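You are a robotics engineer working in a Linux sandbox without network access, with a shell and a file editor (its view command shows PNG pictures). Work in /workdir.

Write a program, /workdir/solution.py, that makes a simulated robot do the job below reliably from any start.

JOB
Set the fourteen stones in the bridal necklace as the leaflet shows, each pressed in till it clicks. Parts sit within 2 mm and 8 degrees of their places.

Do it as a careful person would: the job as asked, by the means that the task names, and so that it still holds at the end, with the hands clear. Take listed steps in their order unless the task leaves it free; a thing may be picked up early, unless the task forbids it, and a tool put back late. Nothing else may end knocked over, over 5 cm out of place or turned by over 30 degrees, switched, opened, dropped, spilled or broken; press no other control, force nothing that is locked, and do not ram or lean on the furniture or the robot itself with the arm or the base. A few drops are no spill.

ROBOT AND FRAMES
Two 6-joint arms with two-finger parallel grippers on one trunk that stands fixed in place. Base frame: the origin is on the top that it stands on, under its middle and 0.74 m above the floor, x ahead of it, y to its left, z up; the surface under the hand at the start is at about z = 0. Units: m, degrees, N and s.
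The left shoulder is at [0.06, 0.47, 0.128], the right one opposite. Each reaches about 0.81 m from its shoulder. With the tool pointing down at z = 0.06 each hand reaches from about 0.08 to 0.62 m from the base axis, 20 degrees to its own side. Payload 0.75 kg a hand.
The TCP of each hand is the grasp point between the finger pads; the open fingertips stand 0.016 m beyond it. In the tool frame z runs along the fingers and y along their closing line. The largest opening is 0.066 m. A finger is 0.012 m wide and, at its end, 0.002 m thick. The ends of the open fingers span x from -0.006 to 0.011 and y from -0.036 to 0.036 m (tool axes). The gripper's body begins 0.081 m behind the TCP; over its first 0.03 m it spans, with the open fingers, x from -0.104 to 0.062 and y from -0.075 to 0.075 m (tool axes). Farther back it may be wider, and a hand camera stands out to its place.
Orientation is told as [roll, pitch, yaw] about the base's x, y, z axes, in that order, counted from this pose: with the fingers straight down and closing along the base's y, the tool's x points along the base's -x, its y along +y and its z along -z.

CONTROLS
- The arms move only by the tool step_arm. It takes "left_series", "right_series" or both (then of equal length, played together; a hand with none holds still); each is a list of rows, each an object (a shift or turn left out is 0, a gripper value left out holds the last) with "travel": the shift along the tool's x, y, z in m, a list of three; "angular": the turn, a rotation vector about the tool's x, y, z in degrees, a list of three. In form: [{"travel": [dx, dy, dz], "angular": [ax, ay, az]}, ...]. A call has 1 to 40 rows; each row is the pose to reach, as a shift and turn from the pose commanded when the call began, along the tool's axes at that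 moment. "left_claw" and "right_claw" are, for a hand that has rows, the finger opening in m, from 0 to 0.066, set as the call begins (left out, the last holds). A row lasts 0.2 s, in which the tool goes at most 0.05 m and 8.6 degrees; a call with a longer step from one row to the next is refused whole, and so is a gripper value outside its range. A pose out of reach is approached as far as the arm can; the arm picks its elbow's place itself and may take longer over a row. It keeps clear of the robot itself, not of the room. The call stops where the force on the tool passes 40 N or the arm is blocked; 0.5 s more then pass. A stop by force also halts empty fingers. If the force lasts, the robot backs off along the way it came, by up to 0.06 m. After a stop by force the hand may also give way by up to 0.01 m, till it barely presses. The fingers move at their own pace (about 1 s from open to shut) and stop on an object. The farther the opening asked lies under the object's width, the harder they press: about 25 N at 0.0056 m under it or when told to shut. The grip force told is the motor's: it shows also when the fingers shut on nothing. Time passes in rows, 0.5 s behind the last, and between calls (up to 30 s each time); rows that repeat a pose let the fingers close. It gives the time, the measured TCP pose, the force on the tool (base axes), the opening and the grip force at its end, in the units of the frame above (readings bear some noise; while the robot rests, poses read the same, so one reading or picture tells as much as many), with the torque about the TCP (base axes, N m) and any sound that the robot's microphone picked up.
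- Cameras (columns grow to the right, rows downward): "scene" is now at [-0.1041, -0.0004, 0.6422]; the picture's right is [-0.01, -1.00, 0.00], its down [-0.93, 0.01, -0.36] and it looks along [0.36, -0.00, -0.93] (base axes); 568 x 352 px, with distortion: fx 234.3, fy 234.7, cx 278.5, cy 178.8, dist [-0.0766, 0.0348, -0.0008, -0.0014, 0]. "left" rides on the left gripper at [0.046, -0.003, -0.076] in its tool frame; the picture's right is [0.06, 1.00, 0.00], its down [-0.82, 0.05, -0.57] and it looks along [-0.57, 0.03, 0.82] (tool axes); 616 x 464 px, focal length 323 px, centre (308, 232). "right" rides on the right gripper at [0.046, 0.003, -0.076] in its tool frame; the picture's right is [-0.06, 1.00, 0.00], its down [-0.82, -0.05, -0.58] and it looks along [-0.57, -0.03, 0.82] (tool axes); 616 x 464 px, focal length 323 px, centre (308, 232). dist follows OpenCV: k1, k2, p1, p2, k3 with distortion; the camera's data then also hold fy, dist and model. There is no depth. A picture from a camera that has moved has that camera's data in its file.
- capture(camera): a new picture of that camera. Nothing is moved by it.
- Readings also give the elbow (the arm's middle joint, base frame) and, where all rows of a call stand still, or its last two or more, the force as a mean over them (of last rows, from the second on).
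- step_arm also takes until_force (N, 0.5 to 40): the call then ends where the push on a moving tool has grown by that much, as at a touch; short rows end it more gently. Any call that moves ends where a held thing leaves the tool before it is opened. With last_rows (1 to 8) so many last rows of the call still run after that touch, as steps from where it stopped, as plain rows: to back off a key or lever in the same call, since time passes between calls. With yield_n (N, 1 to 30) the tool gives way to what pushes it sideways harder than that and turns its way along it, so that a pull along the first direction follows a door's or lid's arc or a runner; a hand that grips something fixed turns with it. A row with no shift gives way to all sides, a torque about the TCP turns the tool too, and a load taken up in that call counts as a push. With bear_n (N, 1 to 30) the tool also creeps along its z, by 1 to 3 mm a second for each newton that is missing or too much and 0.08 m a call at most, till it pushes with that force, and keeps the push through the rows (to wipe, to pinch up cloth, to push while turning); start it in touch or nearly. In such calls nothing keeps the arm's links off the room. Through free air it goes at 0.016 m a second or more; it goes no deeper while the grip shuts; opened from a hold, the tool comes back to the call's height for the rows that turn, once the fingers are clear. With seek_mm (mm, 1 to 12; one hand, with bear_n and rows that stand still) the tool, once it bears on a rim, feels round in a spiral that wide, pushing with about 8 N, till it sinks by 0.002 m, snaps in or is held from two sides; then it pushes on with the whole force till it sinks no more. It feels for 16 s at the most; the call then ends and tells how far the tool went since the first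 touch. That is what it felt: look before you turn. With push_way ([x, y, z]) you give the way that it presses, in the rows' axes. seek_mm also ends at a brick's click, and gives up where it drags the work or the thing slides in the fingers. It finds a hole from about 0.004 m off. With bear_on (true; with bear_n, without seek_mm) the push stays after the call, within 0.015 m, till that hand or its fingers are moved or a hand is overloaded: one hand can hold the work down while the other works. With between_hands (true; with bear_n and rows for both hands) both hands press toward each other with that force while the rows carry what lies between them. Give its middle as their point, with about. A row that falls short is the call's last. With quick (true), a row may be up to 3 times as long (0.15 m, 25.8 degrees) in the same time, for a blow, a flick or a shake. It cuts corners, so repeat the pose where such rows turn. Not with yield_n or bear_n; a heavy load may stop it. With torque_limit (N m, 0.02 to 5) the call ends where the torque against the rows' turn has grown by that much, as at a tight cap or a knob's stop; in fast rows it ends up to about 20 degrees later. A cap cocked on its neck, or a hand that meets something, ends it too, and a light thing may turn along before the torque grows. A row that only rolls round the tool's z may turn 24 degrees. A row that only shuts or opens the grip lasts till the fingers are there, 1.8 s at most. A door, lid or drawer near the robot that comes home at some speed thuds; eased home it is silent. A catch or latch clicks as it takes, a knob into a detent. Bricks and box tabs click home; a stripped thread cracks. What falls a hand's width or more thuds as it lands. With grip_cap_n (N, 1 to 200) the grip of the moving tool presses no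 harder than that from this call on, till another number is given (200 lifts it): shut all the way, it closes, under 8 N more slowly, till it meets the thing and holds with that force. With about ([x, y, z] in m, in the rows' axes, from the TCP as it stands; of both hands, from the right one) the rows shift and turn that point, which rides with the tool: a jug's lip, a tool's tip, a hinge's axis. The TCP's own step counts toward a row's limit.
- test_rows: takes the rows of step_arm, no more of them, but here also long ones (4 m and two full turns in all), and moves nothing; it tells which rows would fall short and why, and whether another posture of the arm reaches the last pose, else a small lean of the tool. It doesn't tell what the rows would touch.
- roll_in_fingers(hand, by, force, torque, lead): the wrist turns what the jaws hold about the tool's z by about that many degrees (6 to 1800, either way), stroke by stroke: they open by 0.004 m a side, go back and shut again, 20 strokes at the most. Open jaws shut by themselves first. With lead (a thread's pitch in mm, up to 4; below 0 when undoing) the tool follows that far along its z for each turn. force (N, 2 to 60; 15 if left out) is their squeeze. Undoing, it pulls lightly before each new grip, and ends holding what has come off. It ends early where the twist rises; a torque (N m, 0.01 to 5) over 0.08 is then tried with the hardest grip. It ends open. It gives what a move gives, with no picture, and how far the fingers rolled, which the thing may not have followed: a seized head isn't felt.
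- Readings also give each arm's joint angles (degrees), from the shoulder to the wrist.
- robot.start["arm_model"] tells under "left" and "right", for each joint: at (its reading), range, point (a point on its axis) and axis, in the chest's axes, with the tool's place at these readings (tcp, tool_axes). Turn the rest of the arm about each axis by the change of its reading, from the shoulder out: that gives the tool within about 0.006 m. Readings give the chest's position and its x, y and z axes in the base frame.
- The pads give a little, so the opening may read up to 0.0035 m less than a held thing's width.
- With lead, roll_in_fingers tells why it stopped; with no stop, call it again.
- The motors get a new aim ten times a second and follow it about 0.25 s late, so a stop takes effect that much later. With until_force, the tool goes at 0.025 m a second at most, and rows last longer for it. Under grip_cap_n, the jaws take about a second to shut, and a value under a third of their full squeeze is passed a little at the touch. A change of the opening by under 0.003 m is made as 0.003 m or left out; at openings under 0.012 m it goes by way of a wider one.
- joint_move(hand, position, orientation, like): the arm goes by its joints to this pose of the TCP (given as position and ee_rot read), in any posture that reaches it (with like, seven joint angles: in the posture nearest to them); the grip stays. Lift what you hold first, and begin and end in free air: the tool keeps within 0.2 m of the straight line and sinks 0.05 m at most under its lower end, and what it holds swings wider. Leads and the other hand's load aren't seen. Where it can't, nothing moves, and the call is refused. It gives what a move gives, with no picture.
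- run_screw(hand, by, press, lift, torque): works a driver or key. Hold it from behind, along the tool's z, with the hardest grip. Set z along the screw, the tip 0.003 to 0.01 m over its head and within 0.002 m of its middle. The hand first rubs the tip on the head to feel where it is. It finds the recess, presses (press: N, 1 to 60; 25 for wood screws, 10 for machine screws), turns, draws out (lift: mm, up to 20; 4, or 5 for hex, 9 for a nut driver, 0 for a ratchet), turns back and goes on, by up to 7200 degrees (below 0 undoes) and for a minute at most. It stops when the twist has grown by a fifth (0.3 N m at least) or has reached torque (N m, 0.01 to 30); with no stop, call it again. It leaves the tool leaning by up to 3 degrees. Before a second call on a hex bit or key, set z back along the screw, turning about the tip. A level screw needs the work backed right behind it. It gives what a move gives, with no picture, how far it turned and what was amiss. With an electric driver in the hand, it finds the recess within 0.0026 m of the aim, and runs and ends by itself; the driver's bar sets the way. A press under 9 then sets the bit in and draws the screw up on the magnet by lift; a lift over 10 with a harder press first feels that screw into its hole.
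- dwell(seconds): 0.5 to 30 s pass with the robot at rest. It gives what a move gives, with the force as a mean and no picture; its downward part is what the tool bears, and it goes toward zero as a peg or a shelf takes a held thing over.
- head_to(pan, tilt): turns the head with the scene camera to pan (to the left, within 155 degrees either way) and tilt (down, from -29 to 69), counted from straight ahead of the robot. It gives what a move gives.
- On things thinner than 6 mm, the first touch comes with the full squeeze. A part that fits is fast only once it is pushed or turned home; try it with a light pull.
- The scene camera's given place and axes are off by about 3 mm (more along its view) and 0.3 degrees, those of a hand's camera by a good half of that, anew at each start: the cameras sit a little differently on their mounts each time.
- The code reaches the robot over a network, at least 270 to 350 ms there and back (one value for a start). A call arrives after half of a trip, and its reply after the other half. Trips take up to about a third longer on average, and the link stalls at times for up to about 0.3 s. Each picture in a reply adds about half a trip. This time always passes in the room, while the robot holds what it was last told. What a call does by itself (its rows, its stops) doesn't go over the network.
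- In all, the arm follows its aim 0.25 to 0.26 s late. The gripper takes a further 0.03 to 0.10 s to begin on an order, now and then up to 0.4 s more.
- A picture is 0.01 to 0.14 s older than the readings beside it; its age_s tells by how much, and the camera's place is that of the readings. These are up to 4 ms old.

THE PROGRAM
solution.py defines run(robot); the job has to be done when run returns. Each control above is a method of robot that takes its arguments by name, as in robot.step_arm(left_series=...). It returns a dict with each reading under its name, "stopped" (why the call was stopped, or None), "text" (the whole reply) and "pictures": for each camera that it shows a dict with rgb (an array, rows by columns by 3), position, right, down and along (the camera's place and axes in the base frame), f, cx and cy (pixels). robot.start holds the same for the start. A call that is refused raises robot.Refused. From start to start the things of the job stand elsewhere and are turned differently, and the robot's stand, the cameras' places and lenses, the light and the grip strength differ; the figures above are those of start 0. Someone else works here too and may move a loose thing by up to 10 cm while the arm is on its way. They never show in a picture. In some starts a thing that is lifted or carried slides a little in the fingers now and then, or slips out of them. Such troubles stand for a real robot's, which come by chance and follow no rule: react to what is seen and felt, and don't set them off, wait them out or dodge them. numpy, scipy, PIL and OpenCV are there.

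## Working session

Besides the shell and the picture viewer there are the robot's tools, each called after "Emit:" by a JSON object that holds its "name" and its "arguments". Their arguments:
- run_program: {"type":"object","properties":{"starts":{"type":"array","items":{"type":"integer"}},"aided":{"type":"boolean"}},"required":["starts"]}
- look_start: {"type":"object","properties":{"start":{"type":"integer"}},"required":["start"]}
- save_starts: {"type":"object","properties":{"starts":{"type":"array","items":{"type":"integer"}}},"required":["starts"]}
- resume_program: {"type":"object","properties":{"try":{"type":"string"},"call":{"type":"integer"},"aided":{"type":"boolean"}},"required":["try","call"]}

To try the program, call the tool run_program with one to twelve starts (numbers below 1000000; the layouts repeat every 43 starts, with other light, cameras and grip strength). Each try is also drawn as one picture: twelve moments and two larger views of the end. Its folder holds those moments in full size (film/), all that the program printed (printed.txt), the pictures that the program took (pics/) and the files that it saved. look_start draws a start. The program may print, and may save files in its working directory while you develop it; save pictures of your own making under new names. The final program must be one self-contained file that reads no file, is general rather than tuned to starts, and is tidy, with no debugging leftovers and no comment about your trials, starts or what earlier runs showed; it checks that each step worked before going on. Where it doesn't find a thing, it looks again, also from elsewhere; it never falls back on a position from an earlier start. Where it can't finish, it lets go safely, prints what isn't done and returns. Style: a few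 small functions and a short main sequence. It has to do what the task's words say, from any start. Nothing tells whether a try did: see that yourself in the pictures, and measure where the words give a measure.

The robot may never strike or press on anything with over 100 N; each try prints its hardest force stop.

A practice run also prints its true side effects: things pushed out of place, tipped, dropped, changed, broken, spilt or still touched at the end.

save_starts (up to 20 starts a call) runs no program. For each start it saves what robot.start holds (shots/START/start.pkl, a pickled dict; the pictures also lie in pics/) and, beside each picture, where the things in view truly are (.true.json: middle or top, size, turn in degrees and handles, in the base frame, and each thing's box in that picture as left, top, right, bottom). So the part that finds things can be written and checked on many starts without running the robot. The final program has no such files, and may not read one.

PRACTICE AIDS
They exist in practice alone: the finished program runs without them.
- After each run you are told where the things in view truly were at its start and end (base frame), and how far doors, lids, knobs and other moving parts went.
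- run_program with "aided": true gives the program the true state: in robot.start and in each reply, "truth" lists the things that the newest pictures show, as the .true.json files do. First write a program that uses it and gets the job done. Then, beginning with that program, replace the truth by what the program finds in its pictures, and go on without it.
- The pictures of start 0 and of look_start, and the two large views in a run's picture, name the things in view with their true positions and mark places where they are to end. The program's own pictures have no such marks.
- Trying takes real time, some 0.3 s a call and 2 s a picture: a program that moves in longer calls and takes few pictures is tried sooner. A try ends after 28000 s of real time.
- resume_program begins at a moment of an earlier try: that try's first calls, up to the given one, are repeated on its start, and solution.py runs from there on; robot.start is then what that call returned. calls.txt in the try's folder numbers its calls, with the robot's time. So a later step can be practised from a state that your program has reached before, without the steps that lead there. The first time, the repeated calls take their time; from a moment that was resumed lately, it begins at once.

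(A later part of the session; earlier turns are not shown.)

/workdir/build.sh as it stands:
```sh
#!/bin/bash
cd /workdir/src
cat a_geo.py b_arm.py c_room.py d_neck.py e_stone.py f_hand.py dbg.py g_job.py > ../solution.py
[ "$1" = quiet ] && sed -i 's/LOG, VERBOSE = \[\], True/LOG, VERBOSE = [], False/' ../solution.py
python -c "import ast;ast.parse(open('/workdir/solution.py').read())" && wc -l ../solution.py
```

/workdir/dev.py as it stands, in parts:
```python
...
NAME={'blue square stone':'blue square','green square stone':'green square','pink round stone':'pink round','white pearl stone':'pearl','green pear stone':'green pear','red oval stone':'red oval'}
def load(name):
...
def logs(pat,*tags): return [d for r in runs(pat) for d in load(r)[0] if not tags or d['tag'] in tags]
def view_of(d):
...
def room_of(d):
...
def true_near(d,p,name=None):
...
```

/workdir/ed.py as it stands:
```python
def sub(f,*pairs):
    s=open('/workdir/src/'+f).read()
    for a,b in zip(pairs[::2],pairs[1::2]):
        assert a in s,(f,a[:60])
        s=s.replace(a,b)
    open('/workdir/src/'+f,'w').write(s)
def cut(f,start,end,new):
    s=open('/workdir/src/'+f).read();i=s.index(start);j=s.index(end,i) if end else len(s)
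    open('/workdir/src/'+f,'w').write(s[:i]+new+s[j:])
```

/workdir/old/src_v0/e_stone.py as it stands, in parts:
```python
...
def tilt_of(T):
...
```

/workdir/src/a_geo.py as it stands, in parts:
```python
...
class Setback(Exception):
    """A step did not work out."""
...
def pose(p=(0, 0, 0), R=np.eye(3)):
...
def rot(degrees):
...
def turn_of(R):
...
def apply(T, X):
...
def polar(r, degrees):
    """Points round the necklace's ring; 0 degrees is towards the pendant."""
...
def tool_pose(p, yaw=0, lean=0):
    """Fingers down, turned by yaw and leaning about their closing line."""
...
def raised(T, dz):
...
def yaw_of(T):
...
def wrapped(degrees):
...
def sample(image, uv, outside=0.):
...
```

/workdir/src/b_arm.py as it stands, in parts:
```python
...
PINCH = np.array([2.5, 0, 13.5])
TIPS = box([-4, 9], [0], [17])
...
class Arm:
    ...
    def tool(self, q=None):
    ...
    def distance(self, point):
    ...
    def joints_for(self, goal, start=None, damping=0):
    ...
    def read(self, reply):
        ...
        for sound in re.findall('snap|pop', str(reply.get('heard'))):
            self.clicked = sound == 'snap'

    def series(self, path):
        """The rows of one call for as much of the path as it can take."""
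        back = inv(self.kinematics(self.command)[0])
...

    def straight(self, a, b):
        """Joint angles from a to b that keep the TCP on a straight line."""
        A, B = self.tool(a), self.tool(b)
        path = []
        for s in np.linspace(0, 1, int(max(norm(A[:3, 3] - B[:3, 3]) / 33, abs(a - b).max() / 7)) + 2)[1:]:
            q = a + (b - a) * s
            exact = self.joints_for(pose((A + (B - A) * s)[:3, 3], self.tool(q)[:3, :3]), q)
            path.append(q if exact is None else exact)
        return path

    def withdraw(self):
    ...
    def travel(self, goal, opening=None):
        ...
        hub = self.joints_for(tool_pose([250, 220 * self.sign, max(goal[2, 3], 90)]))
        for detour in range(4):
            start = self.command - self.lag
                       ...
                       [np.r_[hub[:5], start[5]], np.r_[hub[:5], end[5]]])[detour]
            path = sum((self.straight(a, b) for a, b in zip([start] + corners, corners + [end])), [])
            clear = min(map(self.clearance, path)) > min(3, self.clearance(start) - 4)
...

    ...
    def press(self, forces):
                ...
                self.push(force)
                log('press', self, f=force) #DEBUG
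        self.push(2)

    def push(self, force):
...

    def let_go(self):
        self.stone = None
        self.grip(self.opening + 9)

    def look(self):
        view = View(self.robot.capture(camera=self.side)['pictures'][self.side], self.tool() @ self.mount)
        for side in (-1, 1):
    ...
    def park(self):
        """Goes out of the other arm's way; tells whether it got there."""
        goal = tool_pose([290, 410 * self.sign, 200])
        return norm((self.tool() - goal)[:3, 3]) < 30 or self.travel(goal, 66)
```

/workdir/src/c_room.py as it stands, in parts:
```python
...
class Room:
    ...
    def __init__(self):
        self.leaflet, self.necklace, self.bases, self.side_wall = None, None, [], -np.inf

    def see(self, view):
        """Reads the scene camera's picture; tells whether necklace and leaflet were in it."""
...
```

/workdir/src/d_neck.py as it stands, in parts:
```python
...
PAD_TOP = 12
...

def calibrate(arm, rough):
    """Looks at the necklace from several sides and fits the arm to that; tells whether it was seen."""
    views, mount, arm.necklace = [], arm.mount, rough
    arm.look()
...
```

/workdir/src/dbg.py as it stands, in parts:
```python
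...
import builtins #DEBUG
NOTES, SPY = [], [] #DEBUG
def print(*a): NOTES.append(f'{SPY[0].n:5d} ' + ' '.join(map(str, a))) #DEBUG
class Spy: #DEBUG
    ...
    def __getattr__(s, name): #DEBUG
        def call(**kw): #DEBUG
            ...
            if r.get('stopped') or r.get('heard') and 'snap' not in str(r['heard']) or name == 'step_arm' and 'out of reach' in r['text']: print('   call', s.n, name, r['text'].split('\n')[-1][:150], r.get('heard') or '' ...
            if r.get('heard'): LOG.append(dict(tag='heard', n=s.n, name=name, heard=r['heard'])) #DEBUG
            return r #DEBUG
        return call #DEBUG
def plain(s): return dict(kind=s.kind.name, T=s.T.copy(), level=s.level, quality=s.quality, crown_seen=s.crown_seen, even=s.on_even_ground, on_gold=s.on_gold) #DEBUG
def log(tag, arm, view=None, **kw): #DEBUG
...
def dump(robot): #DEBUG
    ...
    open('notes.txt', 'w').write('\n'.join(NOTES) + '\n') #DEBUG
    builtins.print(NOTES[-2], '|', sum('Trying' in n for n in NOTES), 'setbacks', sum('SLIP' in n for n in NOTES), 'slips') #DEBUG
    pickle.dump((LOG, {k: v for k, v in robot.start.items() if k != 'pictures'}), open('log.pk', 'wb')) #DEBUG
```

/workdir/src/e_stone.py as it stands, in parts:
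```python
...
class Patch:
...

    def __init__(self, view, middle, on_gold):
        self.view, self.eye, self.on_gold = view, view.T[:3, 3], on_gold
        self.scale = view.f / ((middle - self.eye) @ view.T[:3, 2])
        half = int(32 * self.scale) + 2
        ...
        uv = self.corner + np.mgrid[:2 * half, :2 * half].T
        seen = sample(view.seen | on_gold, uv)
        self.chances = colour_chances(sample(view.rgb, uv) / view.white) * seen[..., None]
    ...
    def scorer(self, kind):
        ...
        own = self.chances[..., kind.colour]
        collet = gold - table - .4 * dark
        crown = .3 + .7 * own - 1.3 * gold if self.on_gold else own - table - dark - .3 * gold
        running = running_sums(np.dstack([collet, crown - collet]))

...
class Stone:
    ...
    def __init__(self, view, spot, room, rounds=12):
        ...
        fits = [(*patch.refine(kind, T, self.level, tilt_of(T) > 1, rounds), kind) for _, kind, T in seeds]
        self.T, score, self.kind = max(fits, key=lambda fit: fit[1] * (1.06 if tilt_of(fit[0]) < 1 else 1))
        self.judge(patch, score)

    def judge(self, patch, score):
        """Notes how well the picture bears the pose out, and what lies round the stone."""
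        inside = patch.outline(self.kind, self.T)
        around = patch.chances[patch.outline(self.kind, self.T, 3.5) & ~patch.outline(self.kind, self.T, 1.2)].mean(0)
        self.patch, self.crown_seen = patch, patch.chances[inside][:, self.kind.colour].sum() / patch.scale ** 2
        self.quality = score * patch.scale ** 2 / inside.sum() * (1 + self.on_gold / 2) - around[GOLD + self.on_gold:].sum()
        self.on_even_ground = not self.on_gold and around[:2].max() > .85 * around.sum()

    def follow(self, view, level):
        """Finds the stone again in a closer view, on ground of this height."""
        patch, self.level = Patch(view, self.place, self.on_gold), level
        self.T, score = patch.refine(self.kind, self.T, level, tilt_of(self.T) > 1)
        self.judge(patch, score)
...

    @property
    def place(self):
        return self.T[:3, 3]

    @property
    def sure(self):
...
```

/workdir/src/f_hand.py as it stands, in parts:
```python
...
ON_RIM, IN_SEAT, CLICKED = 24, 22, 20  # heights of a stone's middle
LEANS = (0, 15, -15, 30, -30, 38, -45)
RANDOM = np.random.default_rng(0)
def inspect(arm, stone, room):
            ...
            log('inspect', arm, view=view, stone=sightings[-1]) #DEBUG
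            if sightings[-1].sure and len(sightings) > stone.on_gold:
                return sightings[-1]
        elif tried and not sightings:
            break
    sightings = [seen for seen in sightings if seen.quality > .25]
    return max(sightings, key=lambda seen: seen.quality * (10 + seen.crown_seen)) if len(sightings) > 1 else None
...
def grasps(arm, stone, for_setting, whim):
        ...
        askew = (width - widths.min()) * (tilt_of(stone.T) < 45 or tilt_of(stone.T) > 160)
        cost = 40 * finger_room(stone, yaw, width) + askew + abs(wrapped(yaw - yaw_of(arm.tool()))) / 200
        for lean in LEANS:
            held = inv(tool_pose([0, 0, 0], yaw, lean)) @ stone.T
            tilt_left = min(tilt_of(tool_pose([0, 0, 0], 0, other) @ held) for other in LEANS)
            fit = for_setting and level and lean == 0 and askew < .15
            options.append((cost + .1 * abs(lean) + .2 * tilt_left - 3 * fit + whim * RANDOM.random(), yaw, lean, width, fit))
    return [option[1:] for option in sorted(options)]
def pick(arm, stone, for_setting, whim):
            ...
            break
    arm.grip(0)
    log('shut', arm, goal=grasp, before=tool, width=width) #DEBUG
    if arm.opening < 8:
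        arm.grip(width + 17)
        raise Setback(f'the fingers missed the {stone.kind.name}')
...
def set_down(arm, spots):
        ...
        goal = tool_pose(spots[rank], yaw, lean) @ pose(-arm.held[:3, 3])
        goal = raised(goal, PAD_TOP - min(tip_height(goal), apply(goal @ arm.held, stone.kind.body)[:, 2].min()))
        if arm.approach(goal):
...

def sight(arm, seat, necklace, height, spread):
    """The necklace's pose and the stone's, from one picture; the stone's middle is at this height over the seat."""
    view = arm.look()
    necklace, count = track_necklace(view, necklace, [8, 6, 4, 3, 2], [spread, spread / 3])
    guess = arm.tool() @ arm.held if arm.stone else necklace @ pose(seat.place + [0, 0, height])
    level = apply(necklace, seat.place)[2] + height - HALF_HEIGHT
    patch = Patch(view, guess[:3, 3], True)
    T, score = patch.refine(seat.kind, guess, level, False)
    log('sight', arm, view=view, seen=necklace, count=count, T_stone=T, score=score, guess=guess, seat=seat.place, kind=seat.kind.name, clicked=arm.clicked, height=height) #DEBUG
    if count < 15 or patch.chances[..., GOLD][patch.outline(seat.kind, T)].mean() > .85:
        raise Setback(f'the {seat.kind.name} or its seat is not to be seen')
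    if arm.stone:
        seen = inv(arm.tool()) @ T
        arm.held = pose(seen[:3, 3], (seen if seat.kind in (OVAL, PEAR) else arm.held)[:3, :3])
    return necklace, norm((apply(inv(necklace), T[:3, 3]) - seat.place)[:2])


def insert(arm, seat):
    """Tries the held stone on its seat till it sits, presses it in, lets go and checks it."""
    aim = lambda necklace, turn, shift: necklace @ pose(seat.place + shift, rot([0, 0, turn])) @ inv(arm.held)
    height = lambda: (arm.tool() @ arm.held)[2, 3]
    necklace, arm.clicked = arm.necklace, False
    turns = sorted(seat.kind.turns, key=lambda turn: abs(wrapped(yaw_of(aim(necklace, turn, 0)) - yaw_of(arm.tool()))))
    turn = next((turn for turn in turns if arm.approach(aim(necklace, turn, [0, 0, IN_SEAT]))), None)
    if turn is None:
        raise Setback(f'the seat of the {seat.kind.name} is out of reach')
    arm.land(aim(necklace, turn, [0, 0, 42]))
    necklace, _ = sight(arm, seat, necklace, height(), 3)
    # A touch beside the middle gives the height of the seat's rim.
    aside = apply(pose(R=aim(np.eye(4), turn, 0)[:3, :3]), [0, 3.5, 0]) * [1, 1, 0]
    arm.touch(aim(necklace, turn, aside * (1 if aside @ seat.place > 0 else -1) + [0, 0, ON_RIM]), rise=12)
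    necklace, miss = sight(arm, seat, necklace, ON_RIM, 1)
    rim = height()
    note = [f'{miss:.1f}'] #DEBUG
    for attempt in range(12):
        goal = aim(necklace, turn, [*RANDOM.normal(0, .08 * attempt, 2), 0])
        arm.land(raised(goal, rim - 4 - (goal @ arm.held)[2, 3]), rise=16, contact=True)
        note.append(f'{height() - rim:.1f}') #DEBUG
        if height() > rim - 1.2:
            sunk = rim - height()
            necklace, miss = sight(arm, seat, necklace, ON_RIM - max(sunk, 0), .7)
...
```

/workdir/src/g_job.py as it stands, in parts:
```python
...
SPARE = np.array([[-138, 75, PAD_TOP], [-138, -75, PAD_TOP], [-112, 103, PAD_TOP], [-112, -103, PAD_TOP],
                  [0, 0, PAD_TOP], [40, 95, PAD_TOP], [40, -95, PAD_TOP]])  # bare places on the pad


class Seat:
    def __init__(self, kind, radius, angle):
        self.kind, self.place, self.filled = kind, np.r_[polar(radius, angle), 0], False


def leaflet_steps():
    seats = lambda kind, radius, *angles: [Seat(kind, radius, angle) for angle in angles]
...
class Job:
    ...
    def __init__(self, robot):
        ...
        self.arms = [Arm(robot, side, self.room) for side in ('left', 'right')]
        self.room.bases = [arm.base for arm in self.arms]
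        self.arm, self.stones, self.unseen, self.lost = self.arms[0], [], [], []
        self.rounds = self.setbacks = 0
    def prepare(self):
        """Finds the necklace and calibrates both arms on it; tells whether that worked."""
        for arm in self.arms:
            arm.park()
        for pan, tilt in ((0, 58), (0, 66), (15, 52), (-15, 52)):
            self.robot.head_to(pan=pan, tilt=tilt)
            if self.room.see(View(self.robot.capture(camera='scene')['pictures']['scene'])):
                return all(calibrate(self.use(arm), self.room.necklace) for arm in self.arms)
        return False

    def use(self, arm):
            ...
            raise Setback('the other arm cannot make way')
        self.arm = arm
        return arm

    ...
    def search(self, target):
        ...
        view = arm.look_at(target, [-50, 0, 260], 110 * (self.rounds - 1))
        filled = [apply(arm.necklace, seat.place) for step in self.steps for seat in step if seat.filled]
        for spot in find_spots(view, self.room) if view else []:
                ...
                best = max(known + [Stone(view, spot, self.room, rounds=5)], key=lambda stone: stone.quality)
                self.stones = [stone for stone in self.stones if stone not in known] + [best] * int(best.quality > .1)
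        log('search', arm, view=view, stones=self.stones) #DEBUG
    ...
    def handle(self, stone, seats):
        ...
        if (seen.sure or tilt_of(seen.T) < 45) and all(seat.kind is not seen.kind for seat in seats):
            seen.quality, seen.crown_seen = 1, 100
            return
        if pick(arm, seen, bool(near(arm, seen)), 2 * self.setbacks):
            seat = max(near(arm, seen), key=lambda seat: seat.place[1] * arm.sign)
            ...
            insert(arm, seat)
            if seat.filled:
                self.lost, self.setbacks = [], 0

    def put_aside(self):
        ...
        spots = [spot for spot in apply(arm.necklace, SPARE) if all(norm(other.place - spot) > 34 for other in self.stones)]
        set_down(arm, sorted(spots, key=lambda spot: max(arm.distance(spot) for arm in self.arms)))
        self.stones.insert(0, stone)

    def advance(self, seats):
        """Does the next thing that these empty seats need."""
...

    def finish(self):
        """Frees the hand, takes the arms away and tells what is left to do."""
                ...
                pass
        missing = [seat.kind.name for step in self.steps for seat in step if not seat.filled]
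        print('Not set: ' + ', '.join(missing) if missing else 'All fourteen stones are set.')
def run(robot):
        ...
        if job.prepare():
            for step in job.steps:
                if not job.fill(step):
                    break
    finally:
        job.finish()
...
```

View /workdir/pics/m1.png

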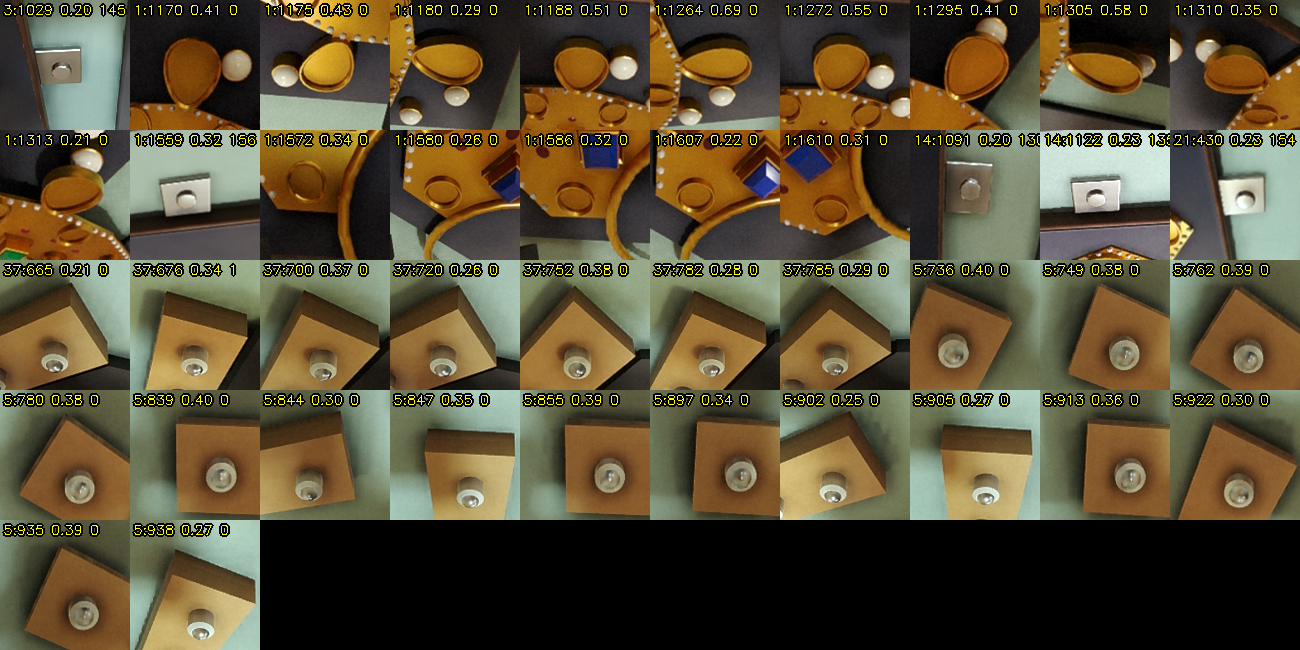

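View /workdir/pics/m.png

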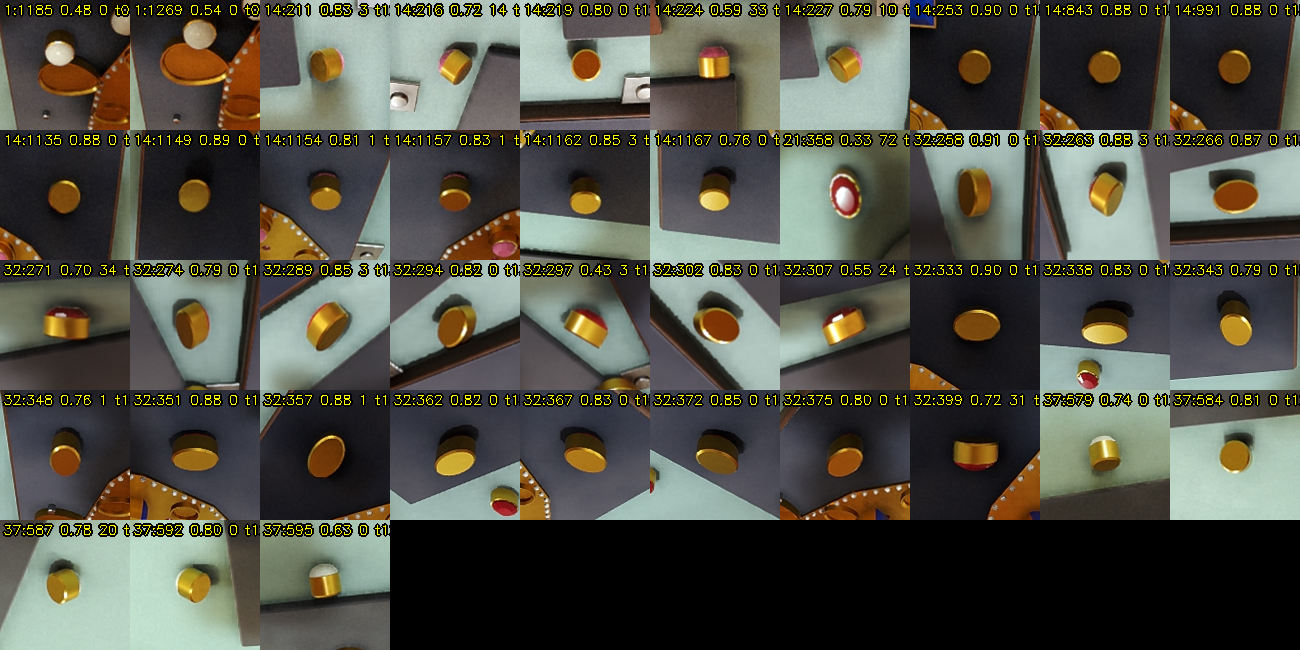

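```bash
cd /workdir && cat >> dev.py <<'E'
class FakeRobot:
    def __init__(s,S):
        s.start=dict(S);s.start['pictures']={k:dict(position=[0,0,0],right=[1,0,0],down=[0,1,0],along=[0,0,1]) for k in('left','right')}
def arm_of(S,d):
    room=room_of(d);arms=[Arm(FakeRobot(S),s,room) for s in('left','right')];room.bases=[a.base for a in arms]
    room.side_wall=room.necklace[1,3]-600
    a=arms[d['side']=='right'];a.q,a.command,a.lag,a.offset,a.mount,a.necklace,a.held,a.opening=[d[k] for k in('q','command','lag','offset','mount','necklace','held','opening')]
    return a
def desc(T):
    yaw=yaw_of(T);l=turn_of(inv(tool_pose([0,0,0],yaw))@T)
    return f"{T[:3,3].round()} yaw {yaw:.0f} lean {l[1]:.0f}"
E
python - <<'E'
from dev import *
L,S=load('019_start0');d=[d for d in L if d['n']==562][0];a=arm_of(S,d)
goal=tool_pose([290,-410,200]);print(a.can_reach(goal),a.room.clearance(goal),a.joints_for(goal),a.clearance(a.joints_for(goal)))
end=a.joints_for(goal);start=a.command-a.lag
hub = a.joints_for(tool_pose([250, 220 * a.sign, max(goal[2, 3], 90)]))
for corners in ([], [np.r_[start[:5], end[5]]], [np.r_[end[:5], start[5]]],[np.r_[hub[:5], start[5]], np.r_[hub[:5], end[5]]]):
    path = sum((a.straight(x, b) for x, b in zip([start] + corners, corners + [end])), [])
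    print(np.round([a.clearance(q) for q in path]))
print(a.room.necklace[:3,3])
E
```

```text
True 79.01598538417693 [ 13.94 -22.25 117.56   1.54  85.67  11.36] 24.407222777856305
[130. 101.  75.  52.  32.  16.   4.  -3.  -5.  -0.  10.  24.]
[162. 162. 162. 162. 162. 162. 162. 162. 162. 130. 101.  75.  52.  32.  16.   4.  -3.  -5.  -0.  10.  24.]
[130. 101.  75.  52.  32.  16.   4.  -3.  -5.  -0.  10.  24.  24.  24.  24.  24.  24.  24.  24.  24.  24.]
[135. 112.  90.  71.  54.  39.  27.  27.  27.  27.  27.  27.  27.  27.  27.  27.  13.   3.  -1.   2.  10.  24.]
[325.41  23.98  -0.  ]
```

```bash
cd /workdir && cp -r src old/src_019 && cat > e1.py <<'E'
from ed import *
# ---- arm
sub('b_arm.py',
"""            self.clicked = sound == 'snap'
""","""            self.clicked = sound == 'snap'
            if sound == 'pop':
                self.room.pops.append(apply(self.tool(), PINCH))
""",
'''    def straight(self, a, b):
        """Joint angles from a to b that keep the TCP on a straight line."""
        A, B = self.tool(a), self.tool(b)
        path = []
        for s in np.linspace(0, 1, int(max(norm(A[:3, 3] - B[:3, 3]) / 33, abs(a - b).max() / 7)) + 2)[1:]:
            q = a + (b - a) * s
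            exact = self.joints_for(pose((A + (B - A) * s)[:3, 3], self.tool(q)[:3, :3]), q)
            path.append(q if exact is None else exact)
        return path
''','''    def leg(self, a, b, curved):
        """Joint angles from a to b that keep the TCP on a straight line, or on a curve at the line's height."""
        A, B = self.tool(a), self.tool(b)
        path = []
        for s in np.linspace(0, 1, int(max(norm(A[:3, 3] - B[:3, 3]) / 33, abs(a - b).max() / 7)) + 2)[1:]:
            q = a + (b - a) * s
            T = self.tool(q)
            T[2 * curved:3, 3] = (A + (B - A) * s)[2 * curved:3, 3]
            exact = self.joints_for(T, q)
            path.append(q if exact is None else exact)
        return path
''',
"for detour in range(4):","for curved, detour in itertools.product(range(2), range(4)):",
"self.straight(a, b) for","self.leg(a, b, curved) for",
"""                log('press', self, f=force) #DEBUG
        self.push(2)
""","""                log('press', self, f=force) #DEBUG
        self.push(0)
""",
"""    def let_go(self):
        self.stone = None
        self.grip(self.opening + 9)
""",'''    def let_go(self):
        """Opens wide before rising: the hand drifts sideways as it starts up, and must not rub on the stone."""
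        self.stone = None
        self.grip(self.opening + 17)
        self.withdraw()
''',
"""        goal = tool_pose([290, 410 * self.sign, 200])
        return norm((self.tool() - goal)[:3, 3]) < 30 or self.travel(goal, 66)""",
"""        goals = [tool_pose([x, y * self.sign, z]) for x, y, z in ((310, 410, 200), (370, 400, 240), (270, 380, 150))]
        return any(norm((self.tool() - goal)[:3, 3]) < 30 or self.travel(goal, 66) for goal in goals)""")
sub('c_room.py',"""        self.leaflet, self.necklace, self.bases, self.side_wall = None, None, [], -np.inf
""","""        self.leaflet, self.necklace, self.bases, self.side_wall = None, None, [], -np.inf
        self.pops = []  # where the fingers were when a stone was heard to come loose
""")
sub('d_neck.py','def calibrate(arm, rough):','def calibrate(arm):',
"views, mount, arm.necklace = [], arm.mount, rough","views, mount, rough = [], arm.mount, arm.necklace")
# ---- stones
sub('e_stone.py',
"""    def __init__(self, view, middle, on_gold):
        self.view, self.eye, self.on_gold = view, view.T[:3, 3], on_gold
""","""    def __init__(self, view, middle, on_gold=False, at_seat=False):
        self.view, self.eye, self.on_gold, self.at_seat = view, view.T[:3, 3], on_gold, at_seat
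""",
"sample(view.seen | on_gold, uv)","sample(view.seen | at_seat, uv)",
"""        collet = gold - table - .4 * dark
        crown = .3 + .7 * own - 1.3 * gold if self.on_gold else own - table - dark - .3 * gold
""","""        collet = gold - table - .4 * dark - self.on_gold
        crown = .3 + .7 * own - 1.3 * gold if self.at_seat else own - table - dark - (.3 + .5 * self.on_gold) * gold
""",
"""        self.judge(patch, score)

    def judge(self, patch, score):
        \"\"\"Notes how well the picture bears the pose out, and what lies round the stone.\"\"\"
        inside = patch.outline(self.kind, self.T)
        around = patch.chances[patch.outline(self.kind, self.T, 3.5) & ~patch.outline(self.kind, self.T, 1.2)].mean(0)
        self.patch, self.crown_seen = patch, patch.chances[inside][:, self.kind.colour].sum() / patch.scale ** 2
        self.quality = score * patch.scale ** 2 / inside.sum() * (1 + self.on_gold / 2) - around[GOLD + self.on_gold:].sum()
""","""        self.judge(patch, score)
        self.sure = self.quality > .42 and self.crown_seen > 35

    def judge(self, patch, score):
        \"\"\"Notes how well the picture bears the pose out, and what lies round the stone.\"\"\"
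        inside = patch.outline(self.kind, self.T)
        band = patch.outline(self.kind, self.T, 3.5) & ~patch.outline(self.kind, self.T, 1.2)
        around = patch.chances[band].sum(0) / (band.sum() + 1)
        self.patch, self.crown_seen = patch, patch.chances[inside][:, self.kind.colour].sum() / patch.scale ** 2
        self.quality = score * patch.scale ** 2 / (inside.sum() + 1) * (1 + self.on_gold / 2) - around[GOLD + self.on_gold:].sum()
""",
"patch.refine(self.kind, self.T, level, tilt_of(self.T) > 1)","patch.refine(self.kind, self.T, level, False)",
"""
    @property
    def sure(self):
        return self.quality > .42 and self.crown_seen > 35
""","")
# ---- hand
sub('f_hand.py',
"""            if sightings[-1].sure and len(sightings) > stone.on_gold:
""","""            if sum(seen.sure for seen in sightings) > stone.on_gold:
""",
"if seen.quality > .25]","if seen.quality > .55 and not seen.on_gold]",
"""abs(wrapped(yaw - yaw_of(arm.tool()))) / 200
        for lean in LEANS:""","""abs(wrapped(yaw - yaw_of(arm.tool()))) / 200
        cost += whim * RANDOM.random()
        for lean in LEANS:""",
" - 3 * fit + whim * RANDOM.random(), yaw"," - 3 * fit, yaw",
"goal = raised(goal, PAD_TOP - min(","goal = raised(goal, spots[rank][2] - min(",
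)
cut('f_hand.py','def sight(',None,'''def sight(arm, seat, necklace, height, spread):
    """The necklace's pose, and how far the stone is off its seat, if its middle is at this height."""
    view = arm.look()
    seen, count = track_necklace(view, necklace, [8, 6, 4, 3, 2], [spread, spread / 3])
    wider = track_necklace(view, necklace, [25, 20, 15, 10, 8, 6, 4, 3, 2], [8, 2.])
    necklace, count = wider if wider[1] > 1.3 * count + 5 else (seen, count)
    guess = arm.tool() @ arm.held if arm.stone else necklace @ pose(seat.place + [0, 0, height])
    patch = Patch(view, guess[:3, 3], at_seat=True)
    T, score = patch.refine(seat.kind, guess, apply(necklace, seat.place)[2] + height - HALF_HEIGHT, False)
    log('sight', arm, view=view, seen=necklace, count=count, wide=necklace is wider[0], T_stone=T, score=score, guess=guess, seat=seat.place, kind=seat.kind.name, clicked=arm.clicked, height=height) #DEBUG
    there = (1 - patch.chances[..., GOLD])[patch.outline(seat.kind, T)].sum() > 25 * patch.scale ** 2
    if count < 15 or arm.stone and not there:
        raise Setback(f'the {seat.kind.name} or its seat is not to be seen')
    if arm.stone:
        held = inv(arm.tool()) @ T
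        arm.held = pose(held[:3, 3], (held if seat.kind in (OVAL, PEAR) else arm.held)[:3, :3])
    return necklace, norm((apply(inv(necklace), T[:3, 3]) - seat.place)[:2]) if there else np.inf


def lower_into(arm, seat):
    """Tries the held stone on its seat till it sinks in or clicks."""
    aim = lambda turn, shift: necklace @ pose(seat.place + shift, rot([0, 0, turn])) @ inv(arm.held)
    height = lambda: (arm.tool() @ arm.held)[2, 3]
    necklace = arm.necklace
    turns = sorted(seat.kind.turns, key=lambda turn: abs(wrapped(yaw_of(aim(turn, 0)) - yaw_of(arm.tool()))))
    turn = next((turn for turn in turns if arm.approach(aim(turn, [0, 0, IN_SEAT]))), None)
    if turn is None:
        raise Setback(f'the seat of the {seat.kind.name} is out of reach')
    arm.land(aim(turn, [0, 0, 42]))
    necklace, _ = sight(arm, seat, necklace, height(), 3)
    sideways = (inv(necklace) @ aim(turn, 0))[:3, 1] * [1, 1, 0]
    for aside in np.array([4, 5, 7, 9]) * (1 if sideways @ seat.place > 0 else -1):  # to feel how high the rim is
        arm.touch(aim(turn, aside * sideways + [0, 0, ON_RIM]), rise=12)
        if arm.clicked:
            return
        necklace, miss = sight(arm, seat, necklace, ON_RIM, 1)
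        NOTE.append(f'{miss:.1f}') #DEBUG
        if miss > 2.2:
            break
    rim = height()
    for attempt in range(10):
        goal = aim(turn, [*RANDOM.normal(0, .1 * attempt, 2), 0])
        arm.land(raised(goal, rim - 4 - (goal @ arm.held)[2, 3]), rise=16, contact=True)
        if arm.clicked:
            return
        sunk = rim - height()
        necklace, miss = sight(arm, seat, necklace, ON_RIM - np.clip(sunk, 0, 2), .7)
        NOTE.append(f'{-sunk:.1f}/{miss:.1f}') #DEBUG
        if sunk > 1.2 and miss < 2.2:
            return
        rim = height() if miss > 2.2 else max(height(), rim)
    raise Setback(f'the {seat.kind.name} does not go into its seat')


def insert(arm, seat):
    """Puts the held stone into its seat, presses it as far as the grip allows, and lets go."""
    arm.clicked = False
    try:
        lower_into(arm, seat)
        arm.press([12, 18])
    except Setback:
        if not arm.clicked:  # a stone that has clicked must not be lifted again
            raise
    finally: print(f'  insert {arm.side[0]} {seat.kind.name} {seat.place[:2].round()}', *NOTE, arm.clicked); NOTE.clear() #DEBUG
    seat.arm, seat.state = arm, FIRM if arm.clicked else LOOSE
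    arm.let_go()
    seat.state = FIRM if arm.clicked else LOOSE


def press_home(arm, seat):
    """Presses on the stone in a seat with the shut fingertips till it clicks; tells whether it is in the seat."""
    aim = lambda yaw: tool_pose(apply(necklace, seat.place + [0, 0, IN_SEAT + HALF_HEIGHT]), yaw) @ pose(-TIPS.mean(0))
    necklace, arm.clicked = arm.necklace, False
    yaw = next((yaw for yaw in yaw_of(arm.tool()) + np.array([0, 45, -45, 90, -90, 180]) if arm.approach(aim(yaw), 32)), None)
    if yaw is None:
        raise Setback(f'the seat of the {seat.kind.name} is out of reach')
    arm.land(raised(aim(yaw), 12))
    necklace, miss = sight(arm, seat, necklace, IN_SEAT, 3)
    NOTE.append(f'{miss:.1f}') #DEBUG
    if miss < 3:
        arm.grip(0)
        for allowed in (2, 2, 3, 4):
            if not arm.clicked:
                arm.touch(aim(yaw), rise=12)
                NOTE.append(f'{(inv(aim(yaw)) @ arm.tool())[:3, 3].round(1)}') #DEBUG
                arm.press([12, 18, 24, 30] * int(norm((arm.tool() - aim(yaw))[:2, 3]) < allowed))
        arm.withdraw()
    print(f'  press {arm.side[0]} {seat.kind.name}', *NOTE, arm.clicked); NOTE.clear() #DEBUG
    return miss < 2
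''')
sub('f_hand.py',"LEANS = (0, 15","EMPTY, LOOSE, SHAKEN, FIRM = range(4)  # states of a seat; a shaken stone was firm, but may have come loose\nLEANS = (0, 15")
sub('dbg.py',"NOTES, SPY = [], []","NOTES, SPY, NOTE = [], [], []",
"            if r.get('heard'): LOG","            if name == 'step_arm': side = 'left' if 'left_series' in kw else 'right'; LOG.append(dict(tag='step', n=s.n, side=side, p=np.array(r[side + '_position']) * 1000, rot=r[side + '_ee_rot'], F=r[side + '_ft_force'], o=r[side + '_opening'] * 1000, j=r[side + '_joint angles'], stopped=r['stopped'])) #DEBUG\n            if r.get('heard'): LOG",
"crown_seen=s.crown_seen,","crown_seen=s.crown_seen, sure=s.sure,",
"sum('SLIP' in n for n in NOTES), 'slips')","sum('SLIP' in n for n in NOTES), 'slips', sum('  press ' in n for n in NOTES), 'presses', sum('pop' in n for n in NOTES), 'pops')")
# ---- job
cut('g_job.py','class Seat:','def leaflet_steps','''class Seat:
    def __init__(self, kind, radius, angle):
        self.kind, self.place, self.state, self.arm = kind, np.r_[polar(radius, angle), 0], EMPTY, None


''')
sub('g_job.py',
"""        self.room.bases = [arm.base for arm in self.arms]
""","""        self.room.bases, self.seats = [arm.base for arm in self.arms], sum(self.steps, [])
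""",
"""                return all(calibrate(self.use(arm), self.room.necklace) for arm in self.arms)
""","""                for arm in self.arms:
                    arm.necklace = self.room.necklace
                return all(calibrate(self.use(arm)) for arm in self.arms)
""",
"        self.arm = arm\n        return arm","        self.arm, self.room.necklace = arm, arm.necklace\n        return arm",
"[apply(arm.necklace, seat.place) for step in self.steps for seat in step if seat.filled]","[apply(arm.necklace, seat.place) for seat in self.seats if seat.state != EMPTY]",
"[best] * int(best.quality > .1)","[best] * int(best.quality > .15)",
"            seen.quality, seen.crown_seen = 1, 100\n","            seen.sure = True\n",
"2 * self.setbacks):","min(2 * self.setbacks, 6)):",
"""            if seat.filled:
                self.lost, self.setbacks = [], 0
""","""            self.lost = []

    def secure(self, seat):
        \"\"\"Presses home a stone that may be loose in its seat; one that won't click has to be set anew.\"\"\"
        arm = self.use(seat.arm)
        in_seat = press_home(arm, seat)
        seat.state = FIRM if arm.clicked or in_seat and seat.state == SHAKEN else EMPTY
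        if seat.state == EMPTY:
            self.lost.append(apply(arm.necklace, seat.place))
            raise Setback(f'the {seat.kind.name} did not click')
""",
"""        if arm.opening < 8:
            arm.stone = None""","""        arm.grip(0)
        if arm.opening < 8:
            arm.stone = None""",
"""        set_down(arm, sorted(spots, key=lambda spot: max(arm.distance(spot) for arm in self.arms)))
        self.stones.insert(0, stone)
""","""        spots.sort(key=lambda spot: max(arm.distance(spot) for arm in self.arms))
        set_down(arm, spots + [np.r_[stone.place[:2], stone.level]])
        self.stones.insert(0, stone)
""")
cut('g_job.py','    def advance(','    def finish(','''    def advance(self):
        """Does the next thing that the leaflet's first unfinished step needs."""
        loose = [seat for seat in self.seats if seat.state in (LOOSE, SHAKEN)]
        step = next((step for step in self.steps if any(seat.state == EMPTY for seat in step)), [])
        seats = [seat for seat in step if seat.state == EMPTY]
        wanted = [stone for stone in self.stones if stone.sure and any(seat.kind is stone.kind for seat in seats)]
        doubtful = [stone for stone in self.stones if not stone.sure]
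        if self.arm.stone:
            self.put_aside()
        elif loose:
            self.secure(min(loose, key=lambda seat: seat.state))
        elif self.lost:
            self.search(self.lost.pop())
        elif wanted:
            self.handle(wanted[0], seats)
        elif self.unseen:
            self.search(self.unseen.pop(0))
        elif doubtful:
            self.handle(max(doubtful, key=lambda stone: stone.quality), seats)
        else:
            self.begin_round()

    def firm_seats(self):
        """How many stones have clicked, and have not been near a sound of coming loose since."""
        for pop, seat in itertools.product(self.room.pops, self.seats):
            if seat.state == FIRM and norm((apply(self.room.necklace, seat.place) - pop)[:2]) < 42:
                seat.state = SHAKEN
        self.room.pops = []
        return sum(seat.state == FIRM for seat in self.seats)

    def work(self):
        """Goes on till all stones are set, or till it has got no farther for a long time."""
        most, patience = 0, PATIENCE
        while patience and self.firm_seats() < len(self.seats):
            try:
                self.advance()
            except Setback as setback:
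                self.setbacks += 1
                print(f'Trying again: {setback}.')
            patience -= 1
            if self.firm_seats() > most:
                most, patience, self.setbacks = self.firm_seats(), PATIENCE, 0

''')
sub('g_job.py',"[seat.kind.name for step in self.steps for seat in step if not seat.filled]","[seat.kind.name for seat in self.seats if seat.state != FIRM]",
"""            for step in job.steps:
                if not job.fill(step):
                    break
""","""            job.work()
""","# bare places on the pad\n","# bare places on the pad\nPATIENCE = 80  # actions for one stone\n")
E
python e1.py && ./build.sh && cat > q7.py <<'E'
from dev import *
# wide tracker on shifted necklace; on-gold candidates
L,S=load('019_start1')
for d in L:
    if d['tag']=='sight' and 560<d['n']<900 and d['height']>30 or d['n']==571 and d['tag']=='sight':
        v=view_of(d);a=track_necklace(v,d['necklace'],[8,6,4,3,2],[3,1]);b=track_necklace(v,d['necklace'],[25,20,15,10,8,6,4,3,2],[8,2.])
        print(d['n'],a[1],b[1],(apply(b[0],d['seat'])-apply(d['necklace'],d['seat'])).round(1),turn_of(b[0]@inv(d['necklace'])).round(1))
E
python q7.py
```

```text
1168 ../solution.py
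571 20 47 [3.9 3.8 3.1] [-1.   2.7 -1.7]
595 28 83 [3.  3.9 3.5] [-2.6  0.3 -2.6]
669 46 105 [3.7 4.  3.9] [-2.5  0.5 -2.7]
704 14 30 [ 3.2 -5.   4.7] [-2.3  0.3  0.3]
735 13 176 [9.4 6.  2.8] [-2.4  0.5 -9.2]
766 23 32 [ 1.4 -8.   2.6] [-1.4 -0.2  2.5]
802 19 13 [ 6.  -0.5 10.6] [ 0.3 -0.  -0.5]
838 8 22 [ 1.1 -2.9  4.8] [-1.6  0.8  3.4]
869 19 28 [ 1.7 -3.1  2.8] [-2.9 -0.5  3.1]
```

```bash
cd /workdir && cat > q8.py <<'E'
from dev import *
from multiprocessing import Pool
def one(d):
    v=view_of(d);room=room_of(d);room.necklace=d['necklace'];out=[]
    if v is None: return out
    found=[]
    for spot in find_spots(v,room):
        if room.level(spot)[1]:
            s=Stone(v,spot,room,5 if d['tag']=='search' else 12);t=true_near(d,s.place)
            dist=norm(np.array(t['centre'])*1000-s.place) if t else 99
            out.append((d['run'],d['n'],d['tag'],s.kind.name,s.quality,s.crown_seen,tilt_of(s.T),dist,NAME[t['name']] if t else '',t['tilt'] if t else 0))
    return out
if __name__=='__main__':
    D=[d for d in logs('019_start2,019_start32,019_start5,019_start37','search','inspect') if 'pic' in d and norm(d['tool'][:2,3]-d['necklace'][:2,3]+[60,0])<170]
    D=D[::2];print(len(D))
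    R=sum(Pool(8).map(one,D),[])
    for tag in('search','inspect'):
        real=[r for r in R if r[2]==tag and r[7]<16];ghost=[r for r in R if r[2]==tag and r[7]>=16]
        sure=lambda r:r[4]>.42 and r[5]>35
        print(tag,'real',len(real),'sure',sum(map(sure,real)),'wrong kind',sum(sure(r) and r[3]!=r[8] for r in real),'tilted',sum(sure(r) and r[6]>10 for r in real),'q',np.percentile([r[4] for r in real],[5,25,50,75]))
        print('   ghost',len(ghost),'>.15',sum(r[4]>.15 for r in ghost),'sure',[r for r in ghost if sure(r)])
        from collections import Counter
        print(Counter((r[8],r[3],round(r[6]/30)*30) for r in real if sure(r)))
E
nproc; time python q8.py
```

```text
2
109
search real 126 sure 79 wrong kind 0 tilted 45 q [-0.29  0.19  0.52  0.66]
   ghost 27 >.15 6 sure []
Counter({('pearl', 'pearl', 30): 21, ('pearl', 'pearl', 0): 10, ('blue square', 'blue square', 30): 9, ('red oval', 'red oval', 0): 8, ('green square', 'green square', 0): 6, ('green square', 'green square', 30): 6, ('pink round', 'pink round', 0): 6, ('pink round', 'pink round', 30): 5, ('blue square', 'blue square', 0): 2, ('red oval', 'red oval', 30): 2, ('green pear', 'green pear', 0): 2, ('pink round', 'pink round', 60): 1, ('red oval', 'red oval', 60): 1})
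inspect real 174 sure 138 wrong kind 0 tilted 30 q [0.12 0.45 0.52 0.62]
   ghost 31 >.15 9 sure [('019_start2', 422, 'inspect', 'pearl', np.float64(0.4271942028685054), np.float64(170.68390561746327), np.float64(39.020236625945394), np.float64(39.74190154078656), 'blue square', 0), ('019_start5', 581, 'inspect', 'pearl', np.float64(0.4373689593425417), np.float64(159.91041277835276), np.float64(37.56700544933327), np.float64(56.15559760725875), 'green square', 0), ('019_start5', 960, 'inspect', 'pearl', np.float64(0.4378843642508241), np.float64(167.18775368051462), np.float64(8.537736462515939e-07), np.float64(34.213017709612686), 'pink round', 0)]
Counter({('pearl', 'pearl', 0): 42, ('blue square', 'blue square', 0): 31, ('pink round', 'pink round', 0): 26, ('green square', 'green square', 0): 16, ('green pear', 'green pear', 0): 6, ('pearl', 'pearl', 30): 6, ('blue square', 'blue square', 30): 5, ('green square', 'green square', 30): 2, ('pink round', 'pink round', 60): 1, ('pink round', 'pink round', 90): 1, ('blue square', 'blue square', 60): 1, ('pink round', 'pink round', 30): 1})
real	0m33.963s
user	1m2.351s
sys	0m3.954s
```

```bash
cd /workdir && python - <<'E'
from ed import *
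sub('e_stone.py',"(1.06 if tilt_of(fit[0]) < 1 else 1)","(1.06 + .2 * self.on_gold if tilt_of(fit[0]) < 1 else 1)")
E
./build.sh
```

```text
1168 ../solution.py
```

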